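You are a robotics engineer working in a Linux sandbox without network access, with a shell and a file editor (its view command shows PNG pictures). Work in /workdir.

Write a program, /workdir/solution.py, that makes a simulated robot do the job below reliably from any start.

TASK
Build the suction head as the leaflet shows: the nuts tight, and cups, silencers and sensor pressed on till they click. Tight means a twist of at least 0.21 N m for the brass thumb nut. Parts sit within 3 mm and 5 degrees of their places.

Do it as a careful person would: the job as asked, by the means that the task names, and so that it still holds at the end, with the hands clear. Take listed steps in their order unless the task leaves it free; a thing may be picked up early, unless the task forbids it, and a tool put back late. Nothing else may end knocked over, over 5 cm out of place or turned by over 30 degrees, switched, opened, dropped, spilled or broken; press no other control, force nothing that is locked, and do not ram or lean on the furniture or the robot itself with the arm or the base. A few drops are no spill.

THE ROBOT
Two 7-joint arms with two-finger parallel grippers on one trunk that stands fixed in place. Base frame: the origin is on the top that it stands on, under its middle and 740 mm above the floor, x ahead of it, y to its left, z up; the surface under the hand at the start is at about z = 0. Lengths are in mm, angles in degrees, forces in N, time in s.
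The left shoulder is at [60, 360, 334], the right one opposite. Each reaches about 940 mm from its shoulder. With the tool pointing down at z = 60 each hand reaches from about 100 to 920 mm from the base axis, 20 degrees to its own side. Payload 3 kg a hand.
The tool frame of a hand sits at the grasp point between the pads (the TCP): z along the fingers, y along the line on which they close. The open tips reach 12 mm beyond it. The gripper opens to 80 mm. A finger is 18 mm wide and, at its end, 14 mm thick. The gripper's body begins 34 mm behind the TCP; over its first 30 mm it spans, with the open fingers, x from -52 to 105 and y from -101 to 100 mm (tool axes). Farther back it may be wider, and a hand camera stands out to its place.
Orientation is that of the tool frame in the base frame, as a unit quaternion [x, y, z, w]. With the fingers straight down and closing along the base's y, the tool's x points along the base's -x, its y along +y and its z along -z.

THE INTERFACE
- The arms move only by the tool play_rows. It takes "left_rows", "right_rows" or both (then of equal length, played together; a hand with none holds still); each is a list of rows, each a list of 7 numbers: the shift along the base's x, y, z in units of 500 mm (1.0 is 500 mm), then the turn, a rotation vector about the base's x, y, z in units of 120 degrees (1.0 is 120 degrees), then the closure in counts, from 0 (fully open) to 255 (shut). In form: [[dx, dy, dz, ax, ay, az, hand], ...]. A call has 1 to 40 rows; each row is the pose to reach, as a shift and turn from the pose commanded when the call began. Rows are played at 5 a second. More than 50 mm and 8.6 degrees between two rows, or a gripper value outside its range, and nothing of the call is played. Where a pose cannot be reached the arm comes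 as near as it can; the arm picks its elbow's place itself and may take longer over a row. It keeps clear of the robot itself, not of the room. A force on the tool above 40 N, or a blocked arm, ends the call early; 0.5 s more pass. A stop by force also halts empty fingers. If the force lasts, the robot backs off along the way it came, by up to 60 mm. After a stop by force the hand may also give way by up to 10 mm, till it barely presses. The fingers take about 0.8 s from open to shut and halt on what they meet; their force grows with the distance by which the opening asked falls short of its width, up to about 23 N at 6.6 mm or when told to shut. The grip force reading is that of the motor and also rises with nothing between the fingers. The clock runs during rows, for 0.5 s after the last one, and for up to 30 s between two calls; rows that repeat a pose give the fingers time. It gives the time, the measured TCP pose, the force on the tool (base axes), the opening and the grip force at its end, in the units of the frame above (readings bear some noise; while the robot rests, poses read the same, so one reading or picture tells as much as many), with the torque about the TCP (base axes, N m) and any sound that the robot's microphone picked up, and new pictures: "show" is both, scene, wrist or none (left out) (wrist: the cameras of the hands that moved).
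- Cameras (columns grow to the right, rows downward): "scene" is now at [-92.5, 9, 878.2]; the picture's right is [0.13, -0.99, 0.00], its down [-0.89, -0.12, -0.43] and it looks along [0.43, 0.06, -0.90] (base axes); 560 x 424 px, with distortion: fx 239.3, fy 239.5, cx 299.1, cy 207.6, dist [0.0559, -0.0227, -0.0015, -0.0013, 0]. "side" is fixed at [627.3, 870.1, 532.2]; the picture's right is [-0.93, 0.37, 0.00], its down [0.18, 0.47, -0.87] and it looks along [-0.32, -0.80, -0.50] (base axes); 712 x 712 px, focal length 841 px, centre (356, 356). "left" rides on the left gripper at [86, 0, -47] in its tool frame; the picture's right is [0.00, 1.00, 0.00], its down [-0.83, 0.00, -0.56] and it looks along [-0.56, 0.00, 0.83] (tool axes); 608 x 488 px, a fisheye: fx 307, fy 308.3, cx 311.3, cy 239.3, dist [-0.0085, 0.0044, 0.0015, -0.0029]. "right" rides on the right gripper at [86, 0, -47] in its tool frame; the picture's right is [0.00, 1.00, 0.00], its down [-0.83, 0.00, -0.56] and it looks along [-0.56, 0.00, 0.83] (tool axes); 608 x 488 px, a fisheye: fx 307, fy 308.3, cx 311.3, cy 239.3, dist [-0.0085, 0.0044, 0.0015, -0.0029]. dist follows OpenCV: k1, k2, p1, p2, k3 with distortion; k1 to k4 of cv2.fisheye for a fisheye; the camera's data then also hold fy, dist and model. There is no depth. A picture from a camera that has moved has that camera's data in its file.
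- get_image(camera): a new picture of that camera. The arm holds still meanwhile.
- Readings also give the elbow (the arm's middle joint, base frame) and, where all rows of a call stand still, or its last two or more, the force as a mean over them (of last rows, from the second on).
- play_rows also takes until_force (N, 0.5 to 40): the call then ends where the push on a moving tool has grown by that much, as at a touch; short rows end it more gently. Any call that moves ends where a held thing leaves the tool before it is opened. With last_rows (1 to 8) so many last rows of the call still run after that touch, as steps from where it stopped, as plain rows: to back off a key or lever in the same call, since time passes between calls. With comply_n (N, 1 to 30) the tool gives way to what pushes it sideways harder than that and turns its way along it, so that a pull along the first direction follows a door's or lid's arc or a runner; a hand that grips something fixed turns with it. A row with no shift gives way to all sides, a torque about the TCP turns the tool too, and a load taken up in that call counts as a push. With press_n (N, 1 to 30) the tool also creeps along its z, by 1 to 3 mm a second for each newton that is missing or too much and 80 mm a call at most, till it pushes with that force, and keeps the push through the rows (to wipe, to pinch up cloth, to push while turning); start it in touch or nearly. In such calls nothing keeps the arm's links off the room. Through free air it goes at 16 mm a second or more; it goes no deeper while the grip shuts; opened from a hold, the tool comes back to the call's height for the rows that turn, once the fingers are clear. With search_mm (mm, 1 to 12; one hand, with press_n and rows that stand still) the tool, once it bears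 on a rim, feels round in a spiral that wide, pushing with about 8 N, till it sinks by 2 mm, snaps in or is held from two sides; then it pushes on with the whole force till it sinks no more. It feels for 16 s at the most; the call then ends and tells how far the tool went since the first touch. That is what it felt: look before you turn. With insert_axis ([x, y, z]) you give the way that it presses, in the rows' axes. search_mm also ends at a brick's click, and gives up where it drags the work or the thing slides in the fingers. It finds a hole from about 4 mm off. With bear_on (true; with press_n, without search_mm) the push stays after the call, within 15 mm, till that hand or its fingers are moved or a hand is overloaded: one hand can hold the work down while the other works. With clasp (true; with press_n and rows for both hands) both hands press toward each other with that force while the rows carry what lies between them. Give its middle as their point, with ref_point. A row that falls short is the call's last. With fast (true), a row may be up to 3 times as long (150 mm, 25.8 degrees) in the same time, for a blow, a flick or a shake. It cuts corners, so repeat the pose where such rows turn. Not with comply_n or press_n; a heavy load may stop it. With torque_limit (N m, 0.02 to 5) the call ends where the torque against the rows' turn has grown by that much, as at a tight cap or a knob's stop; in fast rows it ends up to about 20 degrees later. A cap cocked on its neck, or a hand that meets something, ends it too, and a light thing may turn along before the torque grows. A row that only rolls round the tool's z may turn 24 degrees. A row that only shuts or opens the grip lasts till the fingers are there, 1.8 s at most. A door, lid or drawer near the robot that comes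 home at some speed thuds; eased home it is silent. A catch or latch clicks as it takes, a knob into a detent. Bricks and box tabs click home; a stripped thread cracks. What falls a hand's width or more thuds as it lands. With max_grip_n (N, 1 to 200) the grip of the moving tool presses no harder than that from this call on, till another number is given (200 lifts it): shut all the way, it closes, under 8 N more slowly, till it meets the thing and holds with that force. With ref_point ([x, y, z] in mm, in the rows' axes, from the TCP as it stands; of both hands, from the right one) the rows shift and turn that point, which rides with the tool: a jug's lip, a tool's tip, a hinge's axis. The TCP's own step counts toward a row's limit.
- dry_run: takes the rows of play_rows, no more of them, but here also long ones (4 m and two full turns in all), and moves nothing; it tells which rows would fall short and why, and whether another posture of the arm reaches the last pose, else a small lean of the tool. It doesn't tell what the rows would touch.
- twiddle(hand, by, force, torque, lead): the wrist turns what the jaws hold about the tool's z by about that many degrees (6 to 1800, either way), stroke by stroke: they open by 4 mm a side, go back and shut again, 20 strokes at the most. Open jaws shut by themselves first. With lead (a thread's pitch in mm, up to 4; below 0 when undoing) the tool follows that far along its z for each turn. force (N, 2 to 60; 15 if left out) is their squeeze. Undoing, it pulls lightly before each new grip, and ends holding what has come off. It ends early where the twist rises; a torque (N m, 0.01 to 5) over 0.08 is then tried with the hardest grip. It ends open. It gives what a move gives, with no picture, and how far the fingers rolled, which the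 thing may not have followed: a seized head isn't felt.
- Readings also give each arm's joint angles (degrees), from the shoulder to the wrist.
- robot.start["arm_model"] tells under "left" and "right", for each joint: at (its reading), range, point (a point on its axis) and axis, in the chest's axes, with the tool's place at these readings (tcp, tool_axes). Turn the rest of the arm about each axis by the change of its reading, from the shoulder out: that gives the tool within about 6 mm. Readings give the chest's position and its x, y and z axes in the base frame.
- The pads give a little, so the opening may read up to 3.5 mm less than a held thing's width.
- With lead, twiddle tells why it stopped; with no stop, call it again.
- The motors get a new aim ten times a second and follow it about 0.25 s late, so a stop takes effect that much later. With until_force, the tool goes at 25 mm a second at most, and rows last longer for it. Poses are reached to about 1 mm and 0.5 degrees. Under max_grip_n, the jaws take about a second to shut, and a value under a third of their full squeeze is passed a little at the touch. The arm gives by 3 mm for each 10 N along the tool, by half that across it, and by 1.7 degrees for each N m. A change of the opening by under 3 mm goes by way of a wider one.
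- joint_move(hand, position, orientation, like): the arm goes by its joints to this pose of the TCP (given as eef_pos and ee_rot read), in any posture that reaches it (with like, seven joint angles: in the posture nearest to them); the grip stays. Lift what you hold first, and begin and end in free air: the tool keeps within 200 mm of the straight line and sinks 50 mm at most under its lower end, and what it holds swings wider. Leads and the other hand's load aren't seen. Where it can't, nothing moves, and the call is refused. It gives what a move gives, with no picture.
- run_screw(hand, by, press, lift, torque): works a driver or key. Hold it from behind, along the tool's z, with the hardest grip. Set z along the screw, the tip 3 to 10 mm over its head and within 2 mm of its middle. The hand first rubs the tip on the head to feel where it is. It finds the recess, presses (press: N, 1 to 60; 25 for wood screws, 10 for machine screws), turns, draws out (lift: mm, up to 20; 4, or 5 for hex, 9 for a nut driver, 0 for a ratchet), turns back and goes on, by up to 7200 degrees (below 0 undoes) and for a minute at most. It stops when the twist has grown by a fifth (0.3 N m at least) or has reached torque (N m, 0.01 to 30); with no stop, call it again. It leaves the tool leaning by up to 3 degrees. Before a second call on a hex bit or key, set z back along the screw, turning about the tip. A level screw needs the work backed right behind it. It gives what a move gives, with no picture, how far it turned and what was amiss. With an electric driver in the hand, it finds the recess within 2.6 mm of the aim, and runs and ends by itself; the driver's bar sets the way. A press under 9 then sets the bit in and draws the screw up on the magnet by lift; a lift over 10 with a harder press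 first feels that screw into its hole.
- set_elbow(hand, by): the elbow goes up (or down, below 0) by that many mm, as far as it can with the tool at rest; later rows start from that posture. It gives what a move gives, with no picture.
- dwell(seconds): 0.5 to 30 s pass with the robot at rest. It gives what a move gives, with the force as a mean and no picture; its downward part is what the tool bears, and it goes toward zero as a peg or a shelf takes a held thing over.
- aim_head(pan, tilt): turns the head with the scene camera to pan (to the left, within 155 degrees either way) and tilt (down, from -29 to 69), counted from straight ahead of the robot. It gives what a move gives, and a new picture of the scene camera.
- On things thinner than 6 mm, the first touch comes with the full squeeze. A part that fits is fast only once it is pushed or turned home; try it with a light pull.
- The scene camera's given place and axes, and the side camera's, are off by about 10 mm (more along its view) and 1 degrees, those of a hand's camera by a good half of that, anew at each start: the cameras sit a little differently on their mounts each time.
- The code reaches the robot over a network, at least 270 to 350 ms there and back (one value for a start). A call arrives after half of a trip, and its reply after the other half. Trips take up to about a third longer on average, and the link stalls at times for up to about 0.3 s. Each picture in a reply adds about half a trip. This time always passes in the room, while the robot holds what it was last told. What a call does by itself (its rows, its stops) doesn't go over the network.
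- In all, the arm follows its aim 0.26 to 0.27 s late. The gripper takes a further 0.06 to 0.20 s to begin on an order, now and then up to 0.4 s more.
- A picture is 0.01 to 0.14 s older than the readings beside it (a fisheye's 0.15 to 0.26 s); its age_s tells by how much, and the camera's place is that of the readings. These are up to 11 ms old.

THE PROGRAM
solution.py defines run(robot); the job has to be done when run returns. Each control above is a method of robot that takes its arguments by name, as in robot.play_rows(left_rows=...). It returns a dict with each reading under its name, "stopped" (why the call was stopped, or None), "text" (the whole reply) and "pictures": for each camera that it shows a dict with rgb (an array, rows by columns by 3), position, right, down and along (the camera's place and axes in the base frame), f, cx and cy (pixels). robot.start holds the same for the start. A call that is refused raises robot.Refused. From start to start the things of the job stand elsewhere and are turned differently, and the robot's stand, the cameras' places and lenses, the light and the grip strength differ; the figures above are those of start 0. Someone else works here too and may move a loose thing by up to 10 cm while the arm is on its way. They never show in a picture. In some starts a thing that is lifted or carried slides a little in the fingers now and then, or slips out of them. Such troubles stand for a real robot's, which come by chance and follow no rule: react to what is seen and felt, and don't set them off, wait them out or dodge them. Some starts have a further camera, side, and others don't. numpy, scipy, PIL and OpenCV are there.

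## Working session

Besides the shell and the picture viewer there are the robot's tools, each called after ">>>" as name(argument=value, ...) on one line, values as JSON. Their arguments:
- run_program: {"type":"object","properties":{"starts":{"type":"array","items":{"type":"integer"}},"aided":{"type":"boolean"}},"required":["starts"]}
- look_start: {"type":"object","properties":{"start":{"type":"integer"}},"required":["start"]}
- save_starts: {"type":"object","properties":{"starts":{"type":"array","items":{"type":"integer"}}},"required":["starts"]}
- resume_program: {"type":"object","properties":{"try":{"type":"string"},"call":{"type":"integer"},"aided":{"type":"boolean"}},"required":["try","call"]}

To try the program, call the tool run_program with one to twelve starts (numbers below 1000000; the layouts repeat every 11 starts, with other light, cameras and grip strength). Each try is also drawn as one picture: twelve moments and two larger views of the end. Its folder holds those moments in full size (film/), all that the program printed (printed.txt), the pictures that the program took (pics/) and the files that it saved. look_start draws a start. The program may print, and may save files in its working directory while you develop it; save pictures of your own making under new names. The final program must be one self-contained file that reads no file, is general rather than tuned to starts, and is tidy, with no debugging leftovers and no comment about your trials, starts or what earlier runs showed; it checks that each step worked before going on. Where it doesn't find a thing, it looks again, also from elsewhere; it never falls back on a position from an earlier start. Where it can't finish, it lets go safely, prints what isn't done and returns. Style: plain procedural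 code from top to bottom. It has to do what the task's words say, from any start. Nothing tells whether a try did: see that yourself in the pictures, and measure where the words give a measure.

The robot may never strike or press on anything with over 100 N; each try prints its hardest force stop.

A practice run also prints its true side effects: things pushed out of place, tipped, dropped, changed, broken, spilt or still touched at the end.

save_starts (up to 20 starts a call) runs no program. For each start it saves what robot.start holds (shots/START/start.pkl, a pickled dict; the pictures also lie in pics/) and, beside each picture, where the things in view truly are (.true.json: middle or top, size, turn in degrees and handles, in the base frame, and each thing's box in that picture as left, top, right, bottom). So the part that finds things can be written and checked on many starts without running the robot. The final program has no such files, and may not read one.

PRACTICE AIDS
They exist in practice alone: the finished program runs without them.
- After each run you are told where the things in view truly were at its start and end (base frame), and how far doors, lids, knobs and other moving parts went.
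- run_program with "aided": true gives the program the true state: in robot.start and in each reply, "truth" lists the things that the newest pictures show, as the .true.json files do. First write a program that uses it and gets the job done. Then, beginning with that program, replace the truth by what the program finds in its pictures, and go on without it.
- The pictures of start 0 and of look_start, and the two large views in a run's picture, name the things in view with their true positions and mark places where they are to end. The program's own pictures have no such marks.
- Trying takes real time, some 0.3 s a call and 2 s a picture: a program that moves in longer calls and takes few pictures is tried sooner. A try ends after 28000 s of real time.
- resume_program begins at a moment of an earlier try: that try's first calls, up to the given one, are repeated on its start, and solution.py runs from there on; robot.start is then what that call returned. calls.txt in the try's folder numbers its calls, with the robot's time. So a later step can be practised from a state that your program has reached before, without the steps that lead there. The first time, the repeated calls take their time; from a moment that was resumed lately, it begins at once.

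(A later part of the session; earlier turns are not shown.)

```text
manifold 5.457861445183287 [369.76098358  -2.39282029] 0.1498832468328897
s2 left t 5.5 real 9.9 pos [414.  586.5 312.7] err [-0.15 -2.16 -0.02] [ 0.03  0.16 -0.02] q [-12.6, 1.1, -21.8, 118.1, 3.4, 95.1, 4.8] F [-0.6, 0.9, -0.4] open 80.0 None
s2 right t 5.5 real 9.9 pos [ 413.8 -587.3  313.2] err [-0.35  1.36  0.48] [-0.06  0.2  -0.12] q [-17.6, 1.1, -16.8, 118.1, 3.3, 95.1, 5.0] F [-0.9, 0.5, -0.3] open 79.6 None
c left t 10.9 real 7.3 pos [347.9  -3.5 239. ] err [-0.45 -0.29  0.61] [-0.11  0.02 -0.11] q [21.5, -4.5, 24.3, 137.8, 25.6, 54.1, 59.0] F [0.3, 0.7, -0.1] open 80.0 None
c left t 14.7 real 6.9 pos [388.5 -23.3 232.3] err [ 0.12  1.39 -0.43] [-0.09 -0.14 -0.08] q [22.9, 20.7, 25.4, 106.5, 2.0, 87.2, 18.7] F [0.1, 0.1, 0.0] open 80.0 None
c left t 17.9 real 4.8 pos [350.   30.  235.3] err [ 0.24 -0.19 -0.09] [0.23 0.08 0.01] q [21.3, -7.8, 29.2, 140.7, -2.7, 53.5, -38.3] F [-0.4, 0.6, -0.5] open 80.0 None
c left t 20.9 real 4.4 pos [337.9  -8.8 238.3] err [0.2  0.55 0.45] [-0.24  0.06 -0.29] q [26.2, -7.4, 33.1, 142.1, -27.8, 47.0, -71.4] F [0.3, 0.2, -0.9] open 80.0 None
s3 left t 24.8 real 4.5 pos [353.2 291.2 243.1] err [ 0.91 -0.18  0.37] [-0.08  0.23  0.35] q [6.2, -19.4, 18.3, 151.6, -14.4, 75.6, -30.4] F [0.5, -0.6, 0.8] open 80.0 None
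x left t 28.5 real 3.5 pos [412.4 588.3 312.9] err [-1.75 -0.36  0.18] [ 0.03  0.16 -0.02] q [-24.7, 1.0, -9.8, 118.3, 3.1, 94.9, 4.7] F [0.4, 0.4, 0.7] open 80.0 None
c right t 32.9 real 4.9 pos [347.   -3.5 236.3] err [-1.35 -1.92 -2.09] [ 0.09  0.03 -0.  ] q [17.0, -5.4, 28.3, 138.9, 26.6, 54.0, 57.8] F [1.1, 0.0, -0.6] open 79.6 None
c right t 35.8 real 4.2 pos [389.7  20.5 233.9] err [1.32 0.6  1.17] [ 0.21  0.12 -0.11] q [19.1, 21.1, 29.2, 106.6, 1.0, 87.4, 19.3] F [-0.6, 0.3, 0.7] open 79.6 None
c right t 39.0 real 4.1 pos [349.3 -35.2 235.3] err [-0.46 -0.23 -0.09] [ 0.1  -0.23  0.18] q [17.6, -9.2, 32.6, 141.9, -1.5, 52.7, -39.6] F [0.1, -0.1, 0.4] open 79.6 None
c right t 42.0 real 3.9 pos [337.9   4.7 238.1] err [0.2  0.13 0.25] [0.05 0.12 0.13] q [22.7, -8.4, 36.5, 142.8, -26.9, 46.7, -72.1] F [0.0, 0.7, -0.1] open 79.6 None
s3 right t 45.8 real 4.3 pos [ 351.7 -291.4  242. ] err [-0.59 -0.02 -0.73] [-0.13  0.15 -0.23] q [1.2, -20.3, 23.6, 152.1, -13.0, 75.0, -31.9] F [-0.4, 0.6, -0.2] open 79.6 None
x right t 49.6 real 2.8 pos [ 414.8 -589.4  313.8] err [ 0.65 -0.74  1.08] [-0.18  0.09  0.04] q [-29.8, 1.3, -4.6, 117.7, 3.1, 95.2, 4.9] F [-0.3, 0.7, 0.5] open 79.6 None

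start 4: the program ran to its end; ended at 50 s after 14 calls; force stops 0; side effects: none; picture: runs/003_start4/film.png
truly, at the start (base frame, mm): slotted side plate middle [171.0, 73.0, 31.0], turned -19.0 degrees; slotted side plate middle [406.0, -126.0, 31.0], turned -86.0 degrees; ejector cartridge middle [335.0, -394.0, 21.0], turned -63.0 degrees; ejector cartridge middle [399.0, -296.0, 21.0], turned 42.0 degrees; suction cup middle [494.0, 357.0, 17.0], turned -162.0 degrees; suction cup middle [238.0, 225.0, 17.0], turned -180.0 degrees; suction cup middle [390.0, 596.0, 17.0], turned 77.0 degrees; suction cup middle [466.0, 271.0, 17.0], turned -50.0 degrees; suction cup middle [302.0, 361.0, 17.0], turned -160.0 degrees; suction cup middle [301.0, 604.0, 17.0], turned 59.0 degrees; brass thumb nut middle [77.0, 150.0, 8.0], turned -49.0 degrees; brass thumb nut middle [485.0, 140.0, 8.0], turned 167.0 degrees; brass thumb nut middle [207.0, -79.0, 8.0], turned 105.0 degrees; brass thumb nut middle [511.0, 31.0, 8.0], turned 30.0 degrees; silencer middle [296.0, -95.0, 17.0], turned 79.0 degrees; silencer middle [174.0, -181.0, 17.0], turned -39.0 degrees
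truly, at the end (base frame, mm): slotted side plate middle [171.0, 73.0, 31.0], turned -19.0 degrees; slotted side plate middle [406.0, -126.0, 31.0], turned -86.0 degrees; ejector cartridge middle [335.0, -394.0, 21.0], turned -63.0 degrees; ejector cartridge middle [399.0, -296.0, 21.0], turned 42.0 degrees; suction cup middle [494.0, 357.0, 17.0], turned -162.0 degrees; suction cup middle [238.0, 225.0, 17.0], turned -180.0 degrees; suction cup middle [390.0, 596.0, 17.0], turned 77.0 degrees; suction cup middle [466.0, 271.0, 17.0], turned -50.0 degrees; suction cup middle [302.0, 361.0, 17.0], turned -160.0 degrees; suction cup middle [301.0, 604.0, 17.0], turned 59.0 degrees; brass thumb nut middle [77.0, 150.0, 8.0], turned -49.0 degrees; brass thumb nut middle [485.0, 140.0, 8.0], turned 167.0 degrees; brass thumb nut middle [207.0, -79.0, 8.0], turned 105.0 degrees; brass thumb nut middle [511.0, 31.0, 8.0], turned 30.0 degrees; silencer middle [296.0, -95.0, 17.0], turned 79.0 degrees; silencer middle [174.0, -181.0, 17.0], turned -39.0 degrees
, 0.9] open 80.1 None
manifold 5.75711344546759 [373.36052403 104.09679957] -0.379684135963609
s2 left t 6.2 real 6.9 pos [411.9 588.1 313. ] err [-2.25 -0.56  0.28] [-0.15  0.24 -0.07] q [-21.6, 1.1, -13.0, 118.2, 3.2, 95.2, 4.5] F [-0.4, 0.4, -0.6] open 80.1 None
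s2 right t 6.2 real 6.9 pos [ 413.2 -587.4  309.8] err [-0.95  1.26 -2.92] [-0.22  0.38 -0.04] q [-9.3, 1.3, -25.1, 118.4, 3.3, 94.7, 4.8] F [0.6, 0.2, 0.0] open 80.1 None
c left t 10.4 real 5.9 pos [354.  104.2 237.4] err [ 2.05  0.92 -0.99] [-0.02  0.03 -0.26] q [9.6, -15.8, 24.7, 148.3, 28.1, 58.7, 45.4] F [1.0, 0.7, -0.1] open 80.1 None
c left t 13.6 real 4.5 pos [392.7  81.4 232.3] err [ 0.72 -0.4  -0.43] [ 0.11 -0.23  0.24] q [12.4, 9.3, 26.3, 121.4, 1.3, 84.0, 9.5] F [-0.2, 0.6, 0.1] open 80.1 None
c left t 16.9 real 5.7 pos [352.6 136.7 236.8] err [-0.76  0.02  1.41] [ 0.15  0.17 -0.07] q [16.4, -21.9, 24.3, 154.2, 1.9, 51.9, -52.7] F [0.8, -0.4, 0.0] open 80.1 None
c left t 20.0 real 4.6 pos [340.6  97.9 237.6] err [-0.7   0.77 -0.25] [-0.44 -0.01  0.15] q [24.1, -24.1, 27.2, 159.2, -20.4, 39.6, -84.6] F [0.8, -0.2, 0.5] open 80.1 None
s3 left t 23.9 real 8.0 pos [352.  291.1 242.7] err [-0.29 -0.28 -0.03] [-0.05  0.42  0.07] q [-1.1, -20.7, 25.8, 152.0, -12.1, 74.9, -33.0] F [-0.5, 0.3, 0.9] open 80.1 None
x left t 27.6 real 3.6 pos [415.  588.  312.8] err [ 0.85 -0.66  0.08] [ 0.04 -0.19  0.04] q [-32.1, 1.1, -2.3, 118.0, 3.3, 94.8, 4.9] F [0.0, 0.0, -0.7] open 80.1 None
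c right t 32.4 real 9.8 pos [352.5 105.3 240.4] err [0.55 0.39 2.01] [ 0.26 -0.13 -0.15] q [30.9, 8.6, 22.5, 123.1, 20.2, 52.7, 70.5] F [0.2, 0.0, -0.9] open 80.1 None
c right t 35.5 real 7.4 pos [393.4 126.6 230.8] err [ 1.42  0.21 -1.93] [0.13 0.24 0.15] q [31.9, 36.0, 25.3, 84.0, 0.4, 94.0, 26.7] F [0.1, -1.2, 1.1] open 80.1 None
c right t 38.8 real 7.7 pos [353.5  71.3 236. ] err [ 0.14 -0.22  0.61] [-0.15 -0.16  0.01] q [24.0, 7.6, 34.0, 124.0, -11.1, 58.0, -25.4] F [-0.3, 0.8, 0.8] open 80.1 None
c right t 42.0 real 6.8 pos [340.4 112.4 237. ] err [-0.9   1.34 -0.85] [0.08 0.22 0.13] q [28.9, 11.1, 37.9, 122.1, -36.8, 58.1, -61.2] F [0.1, 0.6, -0.2] open 80.1 None
s3 right t 45.8 real 8.5 pos [ 352.4 -292.4  241.5] err [ 0.11 -1.02 -1.23] [ 0.06 -0.25  0.05] q [7.4, -19.8, 17.1, 152.3, -15.1, 74.8, -30.2] F [0.0, -0.3, -0.3] open 80.1 None
x right t 49.5 real 3.0 pos [ 413.6 -589.8  315.6] err [-0.55 -1.14  2.88] [ 0.16 -0.27 -0.11] q [-23.7, 1.0, -11.1, 117.7, 3.4, 95.3, 4.5] F [-0.1, -0.2, 0.3] open 80.1 None

start 5: the program ran to its end; ended at 50 s after 14 calls; force stops 0; side effects: none; picture: runs/003_start5/film.png
truly, at the start (base frame, mm): slotted side plate middle [516.0, 223.0, 31.0], turned 78.0 degrees; slotted side plate middle [337.0, -164.0, 31.0], turned -104.0 degrees; ejector cartridge middle [225.0, -29.0, 21.0], turned -58.0 degrees; ejector cartridge middle [151.0, -109.0, 21.0], turned -49.0 degrees; suction cup middle [284.0, 225.0, 17.0], turned 176.0 degrees; suction cup middle [201.0, 405.0, 17.0], turned -17.0 degrees; suction cup middle [505.0, 308.0, 17.0], turned 30.0 degrees; suction cup middle [175.0, 183.0, 17.0], turned 41.0 degrees; suction cup middle [286.0, 487.0, 17.0], turned -65.0 degrees;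 suction cup middle [516.0, 73.0, 17.0], turned 57.0 degrees; brass thumb nut middle [150.0, 74.0, 8.0], turned 40.0 degrees; brass thumb nut middle [452.0, 494.0, 8.0], turned -80.0 degrees; brass thumb nut middle [212.0, -324.0, 8.0], turned -91.0 degrees; brass thumb nut middle [518.0, -40.0, 8.0], turned 59.0 degrees; silencer middle [167.0, -423.0, 17.0], turned 134.0 degrees; silencer middle [263.0, -435.0, 17.0], turned -78.0 degrees
truly, at the end (base frame, mm): slotted side plate middle [516.0, 223.0, 31.0], turned 78.0 degrees; slotted side plate middle [337.0, -164.0, 31.0], turned -104.0 degrees; ejector cartridge middle [225.0, -29.0, 21.0], turned -58.0 degrees; ejector cartridge middle [151.0, -109.0, 21.0], turned -49.0 degrees; suction cup middle [284.0, 225.0, 17.0], turned 176.0 degrees; suction cup middle [201.0, 405.0, 17.0], turned -17.0 degrees; suction cup middle [505.0, 308.0, 17.0], turned 30.0 degrees; suction cup middle [175.0, 183.0, 17.0], turned 41.0 degrees; suction cup middle [286.0, 487.0, 17.0], turned -65.0 degrees; suction cup middle [516.0, 73.0, 17.0], turned 57.0 degrees; brass thumb nut middle [150.0, 74.0, 8.0], turned 40.0 degrees; brass thumb nut middle [452.0, 494.0, 8.0], turned -80.0 degrees; brass thumb nut middle [212.0, -324.0, 8.0], turned -91.0 degrees; brass thumb nut middle [518.0, -40.0, 8.0], turned 59.0 degrees; silencer middle [167.0, -423.0, 17.0], turned 134.0 degrees; silencer middle [263.0, -435.0, 17.0], turned -78.0 degrees
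] open 79.7 None
manifold 5.704499303119707 [368.10212438   2.087425  ] 0.41440848948345665
s2 left t 5.7 real 9.6 pos [413.4 589.1 314. ] err [-0.75  0.44  1.28] [-0.41 -0.01  0.  ] q [-15.3, 1.3, -19.5, 117.8, 3.6, 95.4, 4.3] F [0.2, -0.8, 0.5] open 80.3 None
s2 right t 5.7 real 9.6 pos [ 413.5 -589.5  312.2] err [-0.65 -0.84 -0.52] [-0.14  0.19  0.05] q [-18.8, 1.3, -15.7, 118.0, 3.1, 94.9, 4.7] F [0.5, 0.2, 0.4] open 79.7 None
c left t 10.3 real 8.0 pos [347.7   1.2 237.2] err [ 1.01 -0.07 -1.19] [ 0.26 -0.11  0.41] q [19.1, -5.0, 26.4, 138.5, 25.9, 54.0, 58.9] F [-0.7, 0.1, -0.1] open 80.3 None
c left t 13.5 real 6.1 pos [386.  -20.3 232.7] err [-0.72 -0.09 -0.03] [-0.17  0.25 -0.26] q [20.9, 20.5, 27.5, 107.2, 1.7, 87.2, 18.6] F [0.3, -0.7, 0.1] open 80.3 None
c left t 16.7 real 6.9 pos [348.2  34.6 235.2] err [ 0.1  -0.07 -0.19] [ 0.15 -0.34  0.14] q [19.6, -9.1, 30.8, 141.8, -2.0, 53.0, -38.8] F [0.1, 0.2, 0.4] open 80.3 None
c left t 19.8 real 6.9 pos [336.1  -4.4 238.3] err [0.06 0.47 0.45] [0.13 0.14 0.16] q [24.7, -8.3, 34.7, 142.8, -27.0, 47.2, -71.8] F [0.4, 0.8, 0.9] open 80.3 None
s3 left t 23.7 real 8.0 pos [352.2 290.9 241.9] err [-0.09 -0.48 -0.83] [-0.18  0.2   0.09] q [4.7, -19.9, 19.9, 152.0, -13.9, 75.0, -31.0] F [0.0, -1.0, 0.0] open 80.3 None
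x left t 27.4 real 2.9 pos [415.1 589.  314.3] err [0.95 0.34 1.58] [ 0.14 -0.04  0.1 ] q [-26.3, 1.3, -8.2, 117.6, 3.3, 95.2, 5.0] F [1.1, -1.2, -1.2] open 80.3 None
c right t 31.9 real 7.6 pos [346.9   3.4 238.2] err [ 0.21  0.5  -0.19] [ 0.18  0.01 -0.13] q [16.2, -4.9, 29.7, 138.1, 26.5, 54.0, 58.5] F [0.3, -0.5, 0.4] open 79.7 None
c right t 35.1 real 5.4 pos [387.5  24.3 233. ] err [ 0.78 -0.09  0.27] [ 0.17 -0.01  0.04] q [18.4, 21.5, 30.5, 106.4, 0.6, 87.2, 19.9] F [-0.2, 0.7, 0.0] open 79.7 None
c right t 38.3 real 5.8 pos [348.1 -30.7 235.1] err [-0.   -0.21 -0.29] [-0.07 -0.41 -0.05] q [16.4, -8.8, 34.2, 141.3, -1.6, 53.0, -38.8] F [-0.2, -0.2, 0.0] open 79.7 None
c right t 41.5 real 4.1 pos [336.    9.9 237.5] err [-0.04  0.85 -0.35] [-0.35  0.34  0.03] q [21.6, -7.4, 38.2, 141.7, -26.9, 47.7, -71.7] F [-0.5, 0.1, -0.3] open 79.7 None
s3 right t 45.4 real 5.6 pos [ 351.9 -292.6  243.2] err [-0.39 -1.22  0.47] [-0.36 -0.1  -0.13] q [-0.2, -20.9, 25.0, 152.2, -12.8, 74.8, -32.2] F [0.3, -1.0, 0.2] open 79.7 None
x right t 49.8 real 3.4 pos [ 415.7 -587.2  312.2] err [ 1.55  1.46 -0.52] [ 0.01 -0.01  0.36] q [-31.1, 1.3, -3.1, 118.0, 3.2, 94.9, 4.8] F [-0.9, 0.0, -0.5] open 79.7 None

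start 6: the program ran to its end; ended at 48 s after 14 calls; force stops 0; side effects: none; picture: runs/003_start6/film.png
truly, at the start (base frame, mm): slotted side plate middle [397.0, 105.0, 31.0], turned 78.0 degrees; slotted side plate middle [398.0, -296.0, 31.0], turned 164.0 degrees; ejector cartridge middle [172.0, -86.0, 21.0], turned -26.0 degrees; ejector cartridge middle [232.0, -267.0, 21.0], turned -36.0 degrees; suction cup middle [215.0, 384.0, 17.0], turned -159.0 degrees; suction cup middle [30.0, 223.0, 17.0], turned -163.0 degrees; suction cup middle [451.0, -45.0, 17.0], turned 175.0 degrees; suction cup middle [115.0, 51.0, 17.0], turned 162.0 degrees; suction cup middle [355.0, 196.0, 25.0], turned 75.0 degrees; suction cup middle [443.0, 237.0, 17.0], turned 88.0 degrees; brass thumb nut middle [159.0, -35.0, 8.0], turned -106.0 degrees; brass thumb nut middle [243.0, 128.0, 8.0], turned 26.0 degrees; brass thumb nut middle [490.0, -390.0, 8.0], turned 33.0 degrees; brass thumb nut middle [249.0, -547.0, 8.0], turned -112.0 degrees; silencer middle [207.0, -335.0, 17.0], turned 101.0 degrees; silencer middle [372.0, -477.0, 17.0], turned -44.0 degrees
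truly, at the end (base frame, mm): slotted side plate middle [397.0, 105.0, 31.0], turned 78.0 degrees; slotted side plate middle [398.0, -296.0, 31.0], turned 164.0 degrees; ejector cartridge middle [172.0, -86.0, 21.0], turned -26.0 degrees; ejector cartridge middle [232.0, -267.0, 21.0], turned -36.0 degrees; suction cup middle [215.0, 384.0, 17.0], turned -159.0 degrees; suction cup middle [30.0, 223.0, 17.0], turned -163.0 degrees; suction cup middle [451.0, -45.0, 17.0], turned 175.0 degrees; suction cup middle [115.0, 51.0, 17.0], turned 162.0 degrees; suction cup middle [355.0, 196.0, 25.0], turned 75.0 degrees; suction cup middle [443.0, 237.0, 17.0], turned 88.0 degrees; brass thumb nut middle [159.0, -35.0, 8.0], turned -106.0 degrees; brass thumb nut middle [243.0, 128.0, 8.0], turned 26.0 degrees; brass thumb nut middle [490.0, -390.0, 8.0], turned 33.0 degrees; brass thumb nut middle [249.0, -547.0, 8.0], turned -112.0 degrees; silencer middle [207.0, -335.0, 17.0], turned 101.0 degrees; silencer middle [372.0, -477.0, 17.0], turned -44.0 degrees
8 None
manifold 5.41799528146212 [325.14141559 -96.75686871] 0.004291314566452866
s2 left t 5.9 real 7.7 pos [413.1 589.4 314.5] err [-1.05  0.74  1.78] [ 0.12  0.04 -0.29] q [-8.8, 1.1, -25.8, 117.9, 3.2, 95.2, 4.3] F [0.0, -0.4, -0.3] open 79.8 None
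s2 right t 5.9 real 7.7 pos [ 414.6 -588.4  308.8] err [ 0.45  0.26 -3.92] [0.17 0.2  0.21] q [-18.2, 1.7, -16.3, 118.1, 3.4, 94.7, 4.4] F [-0.1, 0.3, 0.0] open 79.8 None
c left t 11.0 real 8.2 pos [ 303.  -101.6  235.5] err [-0.73 -4.03 -2.89] [-0.02 -0.18  0.12] q [31.1, 4.0, 26.6, 129.9, 23.0, 49.6, 72.3] F [0.4, 0.0, -0.2] open 79.8 None
c left t 14.0 real 7.6 pos [ 346.  -117.6  235.6] err [2.24 1.45 2.87] [ 0.38 -0.04  0.16] q [30.9, 29.2, 27.8, 94.8, 2.8, 89.6, 28.8] F [-0.9, 0.5, 0.2] open 79.8 None
c left t 17.1 real 6.8 pos [304.9 -62.1 235.7] err [-0.24  2.08  0.31] [-0.26  0.24  0.02] q [25.5, 1.5, 35.7, 130.8, -6.0, 56.2, -25.0] F [0.1, -0.5, -0.7] open 79.8 None
c left t 20.1 real 6.9 pos [ 293.4 -105.   237.1] err [ 0.32 -1.28 -0.75] [ 0.18 -0.2  -0.21] q [30.7, 6.7, 40.0, 127.0, -34.1, 57.9, -58.4] F [-0.3, 0.1, -0.4] open 79.8 None
s3 left t 23.9 real 6.3 pos [350.5 293.1 244.8] err [-1.79  1.72  2.07] [-0.23  0.11  0.07] q [7.5, -20.4, 17.0, 152.3, -14.7, 75.6, -30.6] F [0.9, 0.0, -0.6] open 79.8 None
x left t 27.4 real 4.0 pos [413.9 589.7 309.9] err [-0.25  1.04 -2.82] [0.12 0.11 0.23] q [-23.6, 1.3, -11.0, 118.2, 3.2, 94.5, 4.8] F [0.9, 0.1, 0.8] open 79.8 None
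c right t 31.3 real 5.1 pos [302.6 -96.7 242.8] err [-1.13 -0.76  4.41] [-0.11 -0.29  0.03] q [14.8, -24.1, 25.4, 154.5, 32.4, 59.8, 47.9] F [0.2, 0.0, -0.4] open 79.8 None
c right t 34.2 real 5.3 pos [345.3 -75.  231.4] err [ 1.54 -0.54 -1.33] [-0.11  0.03 -0.01] q [16.5, 3.8, 25.5, 128.1, 5.4, 82.1, 10.2] F [-0.4, 0.9, -0.6] open 79.8 None
c right t 37.4 real 5.4 pos [ 303.7 -130.   236.1] err [-1.44 -0.66  0.71] [ 0.02  0.14 -0.34] q [26.1, -27.7, 20.9, 159.3, 3.8, 53.5, -47.8] F [0.3, -0.9, 0.2] open 79.8 None
c right t 40.4 real 4.8 pos [294.7 -89.2 237.1] err [ 1.62  0.59 -0.75] [-0.25 -0.04  0.21] q [32.6, -27.8, 26.5, 161.6, -18.1, 43.7, -80.6] F [0.3, -0.1, 0.5] open 79.8 None
s3 right t 44.2 real 5.4 pos [ 351.6 -290.2  243. ] err [-0.69  1.18  0.27] [ 0.18 -0.17  0.12] q [3.8, -20.5, 21.1, 152.3, -13.5, 74.8, -31.3] F [0.5, -0.8, 0.7] open 79.8 None
x right t 47.8 real 3.2 pos [ 414.4 -589.1  312.1] err [ 0.25 -0.44 -0.62] [-0.02  0.18 -0.36] q [-27.4, 1.4, -7.1, 117.9, 3.4, 95.0, 5.0] F [-0.6, 0.2, -0.5] open 79.8 None

start 7: the program ran to its end; ended at 48 s after 14 calls; force stops 0; side effects: none; picture: runs/003_start7/film.png
truly, at the start (base frame, mm): slotted side plate middle [370.0, 131.0, 31.0], turned 89.0 degrees; slotted side plate middle [126.0, -227.0, 31.0], turned 18.0 degrees; ejector cartridge middle [261.0, -119.0, 21.0], turned -35.0 degrees; ejector cartridge middle [534.0, -371.0, 21.0], turned 15.0 degrees; suction cup middle [574.0, 286.0, 17.0], turned 55.0 degrees; suction cup middle [436.0, 237.0, 17.0], turned 158.0 degrees; suction cup middle [358.0, 479.0, 17.0], turned -137.0 degrees; suction cup middle [192.0, 102.0, 17.0], turned 67.0 degrees; suction cup middle [64.0, 238.0, 17.0], turned -77.0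 degrees; suction cup middle [473.0, 173.0, 17.0], turned 16.0 degrees; brass thumb nut middle [266.0, 485.0, 8.0], turned -82.0 degrees; brass thumb nut middle [138.0, 5.0, 8.0], turned 9.0 degrees; brass thumb nut middle [220.0, 16.0, 8.0], turned -89.0 degrees; brass thumb nut middle [208.0, -436.0, 8.0], turned -83.0 degrees; silencer middle [268.0, -173.0, 17.0], turned -76.0 degrees; silencer middle [448.0, -133.0, 17.0], turned 63.0 degrees
truly, at the end (base frame, mm): slotted side plate middle [370.0, 131.0, 31.0], turned 89.0 degrees; slotted side plate middle [126.0, -227.0, 31.0], turned 18.0 degrees; ejector cartridge middle [261.0, -119.0, 21.0], turned -35.0 degrees; ejector cartridge middle [534.0, -371.0, 21.0], turned 15.0 degrees; suction cup middle [574.0, 286.0, 17.0], turned 55.0 degrees; suction cup middle [436.0, 237.0, 17.0], turned 158.0 degrees; suction cup middle [358.0, 479.0, 17.0], turned -137.0 degrees; suction cup middle [192.0, 102.0, 17.0], turned 67.0 degrees; suction cup middle [64.0, 238.0, 17.0], turned -77.0 degrees; suction cup middle [473.0, 173.0, 17.0], turned 16.0 degrees; brass thumb nut middle [266.0, 485.0, 8.0], turned -82.0 degrees; brass thumb nut middle [138.0, 5.0, 8.0], turned 9.0 degrees; brass thumb nut middle [220.0, 16.0, 8.0], turned -89.0 degrees; brass thumb nut middle [208.0, -436.0, 8.0], turned -83.0 degrees; silencer middle [268.0, -173.0, 17.0], turned -76.0 degrees; silencer middle [448.0, -133.0, 17.0], turned 63.0 degrees
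en 80.1 None
manifold 5.590457254900522 [357.50257347  -1.83818425] 0.05126904840598974
s2 left t 5.5 real 5.6 pos [415.1 589.7 311.9] err [ 0.95  1.04 -0.82] [0.02 0.3  0.11] q [-13.5, 1.8, -21.0, 117.5, 3.4, 95.2, 4.6] F [-0.4, 0.1, -0.1] open 80.4 None
s2 right t 5.5 real 5.6 pos [ 415.2 -589.5  313.6] err [ 1.05 -0.84  0.88] [-0.11  0.18  0.16] q [-17.1, 1.5, -17.4, 117.6, 3.3, 95.2, 4.6] F [0.4, 0.6, 0.5] open 80.1 None
c left t 10.2 real 5.8 pos [335.3  -3.1 238.4] err [-0.79 -0.45  0.01] [-0.   -0.32 -0.01] q [21.0, -6.2, 26.0, 139.6, 26.8, 53.5, 59.2] F [-0.3, -1.1, -0.8] open 80.4 None
c left t 13.2 real 4.6 pos [376.3 -24.4 232.6] err [ 0.18 -0.26 -0.13] [ 0.19  0.04 -0.15] q [22.4, 19.7, 26.7, 108.1, 2.5, 86.8, 19.4] F [-0.6, 0.1, 0.1] open 80.4 None
c left t 16.4 real 5.6 pos [337.9  30.4 236. ] err [ 0.4  -0.34  0.61] [-0.01  0.01 -0.08] q [21.8, -9.6, 29.9, 142.3, -1.3, 53.4, -38.2] F [-0.7, 0.3, 0.7] open 80.4 None
c left t 19.4 real 4.7 pos [325.4  -8.4 237.8] err [-0.04  0.4  -0.05] [0.07 0.01 0.02] q [26.8, -8.5, 34.2, 143.0, -26.9, 47.7, -70.4] F [-0.1, -0.1, -0.7] open 80.4 None
s3 left t 23.1 real 8.0 pos [352.2 291.6 242.5] err [-0.09  0.22 -0.23] [0.13 0.15 0.23] q [5.9, -19.7, 18.8, 151.9, -14.4, 75.4, -30.5] F [-1.8, -0.5, 0.0] open 80.4 None
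x left t 27.5 real 4.1 pos [413.8 588.4 312.5] err [-0.35 -0.26 -0.22] [ 0.21 -0.01 -0.03] q [-25.1, 1.0, -9.4, 118.2, 3.1, 94.8, 4.8] F [-0.7, -0.6, 0.1] open 80.4 None
c right t 31.7 real 8.9 pos [334.7  -1.5 237.2] err [-1.39 -0.48 -1.19] [-0.13 -0.14 -0.32] q [17.7, -6.8, 28.9, 140.2, 27.5, 53.7, 58.6] F [-0.5, 0.4, 0.1] open 80.1 None
c right t 34.7 real 6.7 pos [377.2  20.4 232.8] err [ 1.08 -0.06  0.07] [-0.22  0.15  0.15] q [19.6, 19.9, 29.4, 108.5, 1.6, 86.8, 19.7] F [-0.6, -0.4, -0.2] open 80.1 None
c right t 37.9 real 8.1 pos [337.1 -34.2 236.4] err [-0.4   0.22  1.01] [ 0.1  -0.08  0.01] q [18.9, -10.6, 32.5, 142.9, -0.3, 53.2, -39.2] F [0.2, 0.1, -0.6] open 80.1 None
c right t 40.8 real 6.5 pos [325.8   5.1 237.2] err [ 0.36 -0.02 -0.65] [-0.18  0.29  0.3 ] q [24.1, -9.2, 36.5, 143.6, -25.8, 47.1, -71.8] F [-0.6, 0.2, -0.3] open 80.1 None
s3 right t 44.6 real 7.5 pos [ 352.3 -291.   242.9] err [0.01 0.38 0.17] [-0.14  0.11 -0.38] q [1.3, -20.3, 23.5, 151.9, -13.0, 75.1, -31.6] F [0.0, -1.8, 0.7] open 80.1 None
x right t 48.2 real 2.9 pos [ 413.6 -589.9  312.6] err [-0.55 -1.24 -0.12] [-0.07  0.05  0.01] q [-29.7, 1.2, -4.8, 117.9, 3.1, 95.0, 4.7] F [-0.4, 0.0, 0.2] open 80.1 None

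start 8: the program ran to its end; ended at 47 s after 14 calls; force stops 0; side effects: none; picture: runs/003_start8/film.png
truly, at the start (base frame, mm): slotted side plate middle [443.0, 113.0, 31.0], turned -67.0 degrees; slotted side plate middle [517.0, -305.0, 31.0], turned 178.0 degrees; ejector cartridge middle [188.0, -135.0, 21.0], turned 173.0 degrees; ejector cartridge middle [174.0, -548.0, 21.0], turned -1.0 degrees; suction cup middle [266.0, 333.0, 15.0], turned 7.0 degrees; suction cup middle [601.0, 232.0, 17.0], turned 163.0 degrees; suction cup middle [558.0, 354.0, 17.0], turned -99.0 degrees; suction cup middle [190.0, 195.0, 17.0], turned -112.0 degrees; suction cup middle [246.0, 92.0, 17.0], turned 33.0 degrees; suction cup middle [388.0, 383.0, 17.0], turned -31.0 degrees; brass thumb nut middle [174.0, -19.0, 8.0], turned 123.0 degrees; brass thumb nut middle [479.0, 16.0, 8.0], turned 19.0 degrees; brass thumb nut middle [234.0, 17.0, 8.0], turned -151.0 degrees; brass thumb nut middle [125.0, -157.0, 8.0], turned 18.0 degrees; silencer middle [451.0, -548.0, 17.0], turned 51.0 degrees; silencer middle [475.0, -400.0, 17.0], turned -105.0 degrees
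truly, at the end (base frame, mm): slotted side plate middle [443.0, 113.0, 31.0], turned -67.0 degrees; slotted side plate middle [517.0, -305.0, 31.0], turned 178.0 degrees; ejector cartridge middle [188.0, -135.0, 21.0], turned 173.0 degrees; ejector cartridge middle [174.0, -548.0, 21.0], turned -1.0 degrees; suction cup middle [266.0, 333.0, 15.0], turned 7.0 degrees; suction cup middle [601.0, 232.0, 17.0], turned 163.0 degrees; suction cup middle [558.0, 354.0, 17.0], turned -99.0 degrees; suction cup middle [190.0, 195.0, 17.0], turned -112.0 degrees; suction cup middle [246.0, 92.0, 17.0], turned 33.0 degrees; suction cup middle [388.0, 383.0, 17.0], turned -31.0 degrees; brass thumb nut middle [174.0, -19.0, 8.0], turned 123.0 degrees; brass thumb nut middle [479.0, 16.0, 8.0], turned 19.0 degrees; brass thumb nut middle [234.0, 17.0, 8.0], turned -151.0 degrees; brass thumb nut middle [125.0, -157.0, 8.0], turned 18.0 degrees; silencer middle [451.0, -548.0, 17.0], turned 51.0 degrees; silencer middle [475.0, -400.0, 17.0], turned -105.0 degrees
 5.691890404025784 [ 364.74778804 -103.5229471 ] -0.05555188235664172
s2 left t 5.0 real 6.7 pos [413.1 590.5 313.6] err [-1.05  1.84  0.88] [ 0.09  0.14 -0.3 ] q [-12.5, 1.3, -22.2, 117.9, 3.2, 95.1, 4.2] F [-0.1, -0.2, -0.4] open 80.0 None
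s2 right t 5.0 real 6.7 pos [ 415.5 -591.8  311. ] err [ 1.35 -3.14 -1.72] [-0.08  0.44 -0.06] q [-13.4, 2.1, -21.4, 117.3, 3.4, 95.2, 4.4] F [1.1, 1.2, -0.7] open 80.1 None
c left t 10.1 real 6.3 pos [ 342.  -105.2  237.9] err [-1.34 -0.86 -0.49] [-0.12 -0.09  0.35] q [26.7, 8.1, 27.9, 124.7, 19.7, 51.5, 71.9] F [-0.5, 0.0, 0.1] open 80.0 None
c left t 13.1 real 4.8 pos [ 385.9 -125.8  231.8] err [ 2.53  0.02 -0.93] [-0.06 -0.04 -0.07] q [28.9, 35.8, 29.7, 85.8, -1.4, 93.2, 28.6] F [-0.5, 0.4, -0.4] open 80.0 None
c left t 16.2 real 5.6 pos [345.  -70.8 234.6] err [ 0.25  0.14 -0.79] [ 0.07 -0.07 -0.09] q [19.3, 7.4, 39.4, 125.0, -11.4, 57.8, -24.6] F [0.0, 0.2, 0.1] open 80.0 None
c left t 19.1 real 4.4 pos [ 332.8 -110.6  238.5] err [ 0.11 -0.12  0.65] [ 0.2   0.04 -0.06] q [24.7, 10.9, 43.0, 122.9, -37.6, 58.9, -60.0] F [0.4, -0.5, -0.2] open 80.0 None
s3 left t 22.9 real 8.4 pos [350.  293.2 244.2] err [-2.29  1.82  1.47] [-0.19 -0.33  0.11] q [3.6, -21.3, 21.0, 152.8, -13.5, 74.8, -31.6] F [0.4, 0.4, -0.3] open 80.0 None
x left t 26.4 real 3.8 pos [415.9 587.1 312.1] err [ 1.75 -1.56 -0.62] [-0.15  0.12  0.18] q [-27.4, 1.5, -6.9, 117.7, 3.5, 95.1, 5.0] F [-0.1, 0.7, -0.1] open 80.0 None
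c right t 30.2 real 6.5 pos [343.1 -98.9 240. ] err [-0.24  3.81  1.61] [ 0.42 -0.2   0.19] q [17.3, -16.9, 18.7, 149.7, 27.4, 57.7, 47.5] F [-0.3, -0.4, -0.4] open 80.1 None
c right t 33.2 real 7.1 pos [383.4 -83.2 231.4] err [ 0.03 -1.97 -1.33] [ 0.1   0.09 -0.08] q [19.3, 7.7, 19.5, 123.1, 2.8, 83.6, 8.3] F [0.3, -0.1, 0.0] open 80.1 None
c right t 36.3 real 5.9 pos [ 344.6 -136.5  234.8] err [-0.15 -0.4  -0.59] [-0.07 -0.41 -0.05] q [24.9, -22.1, 16.6, 155.6, -1.5, 51.3, -48.9] F [-0.7, -0.2, 0.7] open 80.1 None
c right t 39.3 real 6.1 pos [332.8 -96.1 238.3] err [0.11 0.46 0.45] [-0.1   0.13 -0.27] q [31.9, -23.5, 20.3, 159.0, -24.2, 42.0, -80.9] F [0.0, -0.8, -0.2] open 80.1 None
s3 right t 43.0 real 6.9 pos [ 352.3 -291.   242.1] err [ 0.01  0.38 -0.63] [0.05 0.04 0.14] q [8.5, -19.6, 16.3, 152.1, -15.2, 75.2, -30.0] F [-0.6, -1.3, 0.6] open 80.1 None
x right t 46.6 real 3.6 pos [ 413.  -588.9  312.7] err [-1.15 -0.24 -0.02] [-0.06 -0.03 -0.28] q [-22.7, 1.1, -12.0, 118.1, 3.3, 94.9, 4.8] F [-0.1, 1.0, 0.0] open 80.1 None

start 9: the program ran to its end; ended at 49 s after 14 calls; force stops 0; side effects: none; picture: runs/003_start9/film.png
truly, at the start (base frame, mm): slotted side plate middle [370.0, 111.0, 31.0], turned 57.0 degrees; slotted side plate middle [303.0, -294.0, 31.0], turned -77.0 degrees; ejector cartridge middle [295.0, -182.0, 21.0], turned -108.0 degrees; ejector cartridge middle [476.0, -209.0, 21.0], turned 164.0 degrees; suction cup middle [196.0, -17.0, 17.0], turned -173.0 degrees; suction cup middle [260.0, -17.0, 17.0], turned 5.0 degrees; suction cup middle [189.0, 266.0, 17.0], turned -171.0 degrees; suction cup middle [408.0, 381.0, 17.0], turned 124.0 degrees; suction cup middle [593.0, 304.0, 17.0], turned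 165.0 degrees; suction cup middle [504.0, 160.0, 17.0], turned 26.0 degrees; brass thumb nut middle [222.0, 96.0, 8.0], turned 173.0 degrees; brass thumb nut middle [145.0, 206.0, 8.0], turned -1.0 degrees; brass thumb nut middle [301.0, -498.0, 8.0], turned -93.0 degrees; brass thumb nut middle [202.0, -91.0, 8.0], turned 40.0 degrees; silencer middle [114.0, -240.0, 17.0], turned -60.0 degrees; silencer middle [477.0, -524.0, 17.0], turned -178.0 degrees
truly, at the end (base frame, mm): slotted side plate middle [370.0, 111.0, 31.0], turned 57.0 degrees; slotted side plate middle [303.0, -294.0, 31.0], turned -77.0 degrees; ejector cartridge middle [295.0, -182.0, 21.0], turned -108.0 degrees; ejector cartridge middle [476.0, -209.0, 21.0], turned 164.0 degrees; suction cup middle [196.0, -17.0, 17.0], turned -173.0 degrees; suction cup middle [260.0, -17.0, 17.0], turned 5.0 degrees; suction cup middle [189.0, 266.0, 17.0], turned -171.0 degrees; suction cup middle [408.0, 381.0, 17.0], turned 124.0 degrees; suction cup middle [593.0, 304.0, 17.0], turned 165.0 degrees; suction cup middle [504.0, 160.0, 17.0], turned 26.0 degrees; brass thumb nut middle [222.0, 96.0, 8.0], turned 173.0 degrees; brass thumb nut middle [145.0, 206.0, 8.0], turned -1.0 degrees; brass thumb nut middle [301.0, -498.0, 8.0], turned -93.0 degrees; brass thumb nut middle [202.0, -91.0, 8.0], turned 40.0 degrees; silencer middle [114.0, -240.0, 17.0], turned -60.0 degrees; silencer middle [477.0, -524.0, 17.0], turned -178.0 degrees
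0.1] open 80.2 None
manifold 5.863897705472763 [356.31153368 -94.80634449] -0.02469221336511598
s2 left t 5.8 real 9.5 pos [413.7 588.8 313.2] err [-0.45  0.14  0.48] [-0.17 -0.03 -0.05] q [-9.3, 1.3, -25.4, 117.9, 3.6, 95.1, 4.4] F [-0.7, -0.3, 0.2] open 79.9 None
s2 right t 5.8 real 9.5 pos [ 414.8 -588.8  313.2] err [ 0.65 -0.14  0.48] [0.3  0.15 0.28] q [-23.4, 1.6, -11.1, 117.5, 3.3, 95.5, 4.3] F [0.9, 0.1, -0.1] open 80.2 None
c left t 11.1 real 7.4 pos [334.4 -96.4 237.7] err [-0.5  -0.78 -0.69] [0.28 0.01 0.06] q [30.7, 6.2, 23.8, 126.6, 21.1, 52.0, 70.7] F [0.8, 0.4, -0.1] open 79.9 None
c left t 14.1 real 6.0 pos [ 375.5 -117.2  232.7] err [ 0.57 -0.1  -0.03] [0.27 0.1  0.09] q [31.1, 32.4, 26.0, 89.6, 1.4, 92.0, 27.2] F [0.4, -0.3, -0.1] open 79.9 None
c left t 17.4 real 5.0 pos [336.9 -62.2 235.9] err [0.59 0.03 0.51] [-0.26  0.11 -0.32] q [24.2, 4.4, 34.2, 127.6, -8.6, 56.8, -26.6] F [0.4, -0.2, -0.2] open 79.9 None
c left t 20.4 real 5.3 pos [ 323.9 -101.5  237.5] err [-0.35  0.27 -0.35] [ 0.11 -0.22  0.12] q [29.3, 8.0, 38.3, 125.6, -35.5, 57.2, -60.5] F [0.1, 0.5, -0.3] open 79.9 None
s3 left t 24.2 real 5.9 pos [351.4 290.9 243.4] err [-0.89 -0.48  0.67] [-0.03 -0.26  0.04] q [7.7, -20.1, 17.1, 152.2, -14.8, 75.3, -30.1] F [0.0, -0.7, 0.3] open 79.9 None
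x left t 28.1 real 3.2 pos [415.4 589.5 312.8] err [1.25 0.84 0.08] [-0.42 -0.09  0.29] q [-23.5, 1.6, -11.2, 117.5, 3.7, 95.3, 4.5] F [0.2, 0.3, 0.1] open 79.9 None
c right t 31.9 real 4.5 pos [334.7 -94.  238.7] err [-0.2  -0.01  0.31] [-0.28  0.01 -0.06] q [9.2, -18.4, 28.1, 149.9, 30.5, 59.0, 46.6] F [0.0, 0.2, -0.4] open 80.2 None
c right t 35.0 real 4.8 pos [374.1 -72.8 232.3] err [-0.83 -0.29 -0.43] [ 0.3  -0.23 -0.11] q [11.5, 7.7, 29.0, 123.6, 2.8, 83.0, 10.2] F [0.1, -0.7, 0.4] open 80.2 None
c right t 38.3 real 4.2 pos [ 336.  -127.8  235.2] err [-0.31 -0.41 -0.19] [-0.23 -0.07  0.09] q [16.6, -23.5, 27.1, 155.4, 4.1, 52.1, -51.7] F [0.1, 0.4, -0.6] open 80.2 None
c right t 41.3 real 3.9 pos [324.6 -87.2 237.9] err [0.35 0.64 0.05] [-0.06  0.14  0.11] q [24.7, -24.9, 30.1, 158.9, -18.2, 41.2, -83.8] F [0.3, 0.0, -0.4] open 80.2 None
s3 right t 45.2 real 4.3 pos [ 352.2 -292.3  243.4] err [-0.09 -0.92  0.67] [-0.09 -0.21  0.06] q [-2.8, -21.5, 27.5, 152.4, -11.8, 74.4, -33.3] F [0.2, 0.1, 0.1] open 80.2 None
x right t 48.8 real 3.1 pos [ 414.  -589.2  313. ] err [-0.15 -0.54  0.28] [ 0.25 -0.03 -0.12] q [-34.0, 1.2, -0.6, 117.9, 3.4, 95.1, 4.8] F [-0.2, -0.3, 0.1] open 80.2 None

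start 10: the program ran to its end; ended at 49 s after 14 calls; force stops 0; side effects: none; picture: runs/003_start10/film.png
truly, at the start (base frame, mm): slotted side plate middle [473.0, -14.0, 31.0], turned 17.0 degrees; slotted side plate middle [401.0, -406.0, 31.0], turned 95.0 degrees; ejector cartridge middle [144.0, -535.0, 21.0], turned 36.0 degrees; ejector cartridge middle [499.0, -270.0, 21.0], turned -105.0 degrees; suction cup middle [518.0, 94.0, 17.0], turned -125.0 degrees; suction cup middle [512.0, 209.0, 17.0], turned -42.0 degrees; suction cup middle [323.0, 66.0, 15.0], turned 164.0 degrees; suction cup middle [117.0, -18.0, 17.0], turned -73.0 degrees; suction cup middle [77.0, 47.0, 17.0], turned 103.0 degrees; suction cup middle [249.0, 244.0, 16.0], turned -161.0 degrees; brass thumb nut middle [356.0, 274.0, 8.0], turned 34.0 degrees; brass thumb nut middle [243.0, -144.0, 8.0], turned -134.0 degrees; brass thumb nut middle [314.0, -606.0, 8.0], turned 145.0 degrees; brass thumb nut middle [214.0, -406.0, 8.0], turned -157.0 degrees; silencer middle [121.0, -489.0, 17.0], turned 111.0 degrees; silencer middle [446.0, -599.0, 17.0], turned -90.0 degrees
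truly, at the end (base frame, mm): slotted side plate middle [473.0, -14.0, 31.0], turned 17.0 degrees; slotted side plate middle [401.0, -406.0, 31.0], turned 95.0 degrees; ejector cartridge middle [144.0, -535.0, 21.0], turned 36.0 degrees; ejector cartridge middle [499.0, -270.0, 21.0], turned -105.0 degrees; suction cup middle [518.0, 94.0, 17.0], turned -125.0 degrees; suction cup middle [512.0, 209.0, 17.0], turned -42.0 degrees; suction cup middle [323.0, 66.0, 15.0], turned 164.0 degrees; suction cup middle [117.0, -18.0, 17.0], turned -73.0 degrees; suction cup middle [77.0, 47.0, 17.0], turned 103.0 degrees; suction cup middle [249.0, 244.0, 16.0], turned -161.0 degrees; brass thumb nut middle [356.0, 274.0, 8.0], turned 34.0 degrees; brass thumb nut middle [243.0, -144.0, 8.0], turned -134.0 degrees; brass thumb nut middle [314.0, -606.0, 8.0], turned 145.0 degrees; brass thumb nut middle [214.0, -406.0, 8.0], turned -157.0 degrees; silencer middle [121.0, -489.0, 17.0], turned 111.0 degrees; silencer middle [446.0, -599.0, 17.0], turned -90.0 degrees
26087422172 [ 364.53236079 -198.47154978] -0.0567004178066782
s2 left t 6.1 real 7.3 pos [415.  589.7 313.2] err [0.85 1.04 0.48] [ 0.07  0.05 -0.01] q [-8.2, 1.5, -26.4, 117.7, 3.5, 95.1, 4.3] F [0.0, -0.1, -0.9] open 80.1 None
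s2 right t 6.1 real 7.3 pos [ 413.2 -588.7  312.4] err [-0.95 -0.04 -0.32] [-0.08 -0.41 -0.31] q [-37.4, 0.8, 2.8, 118.5, 3.3, 94.5, 4.9] F [0.9, -0.6, -0.5] open 80.1 None
c left t 11.6 real 7.3 pos [ 342.9 -200.   240.1] err [-0.22 -0.71  1.71] [-0.14  0.13 -0.11] q [38.2, 20.8, 22.5, 107.4, 14.4, 54.2, 80.7] F [0.3, 0.9, -0.1] open 80.1 None
c left t 14.6 real 4.7 pos [ 382.7 -220.8  231.1] err [-0.45 -0.03 -1.63] [ 0.26 -0.24 -0.07] q [42.5, 54.1, 26.1, 53.5, -2.8, 105.2, 34.2] F [-0.2, 0.2, 0.0] open 80.1 None
c left t 17.9 real 4.9 pos [ 344.8 -165.8  235. ] err [ 0.27  0.09 -0.39] [-0.17  0.17 -0.07] q [30.2, 22.6, 36.1, 106.2, -18.5, 65.0, -15.8] F [-0.3, 0.4, -0.6] open 80.1 None
c left t 20.9 real 5.2 pos [ 332.9 -204.6  238.5] err [0.43 0.83 0.65] [ 0.34 -0.15  0.05] q [37.1, 27.1, 38.5, 101.9, -43.5, 69.9, -56.0] F [0.1, -0.1, -0.2] open 80.1 None
s3 left t 24.9 real 5.0 pos [352.4 290.  242.1] err [ 0.11 -1.38 -0.63] [ 0.04 -0.21  0.21] q [8.2, -19.5, 16.7, 152.0, -15.0, 75.3, -29.6] F [0.6, -0.6, -0.6] open 80.1 None
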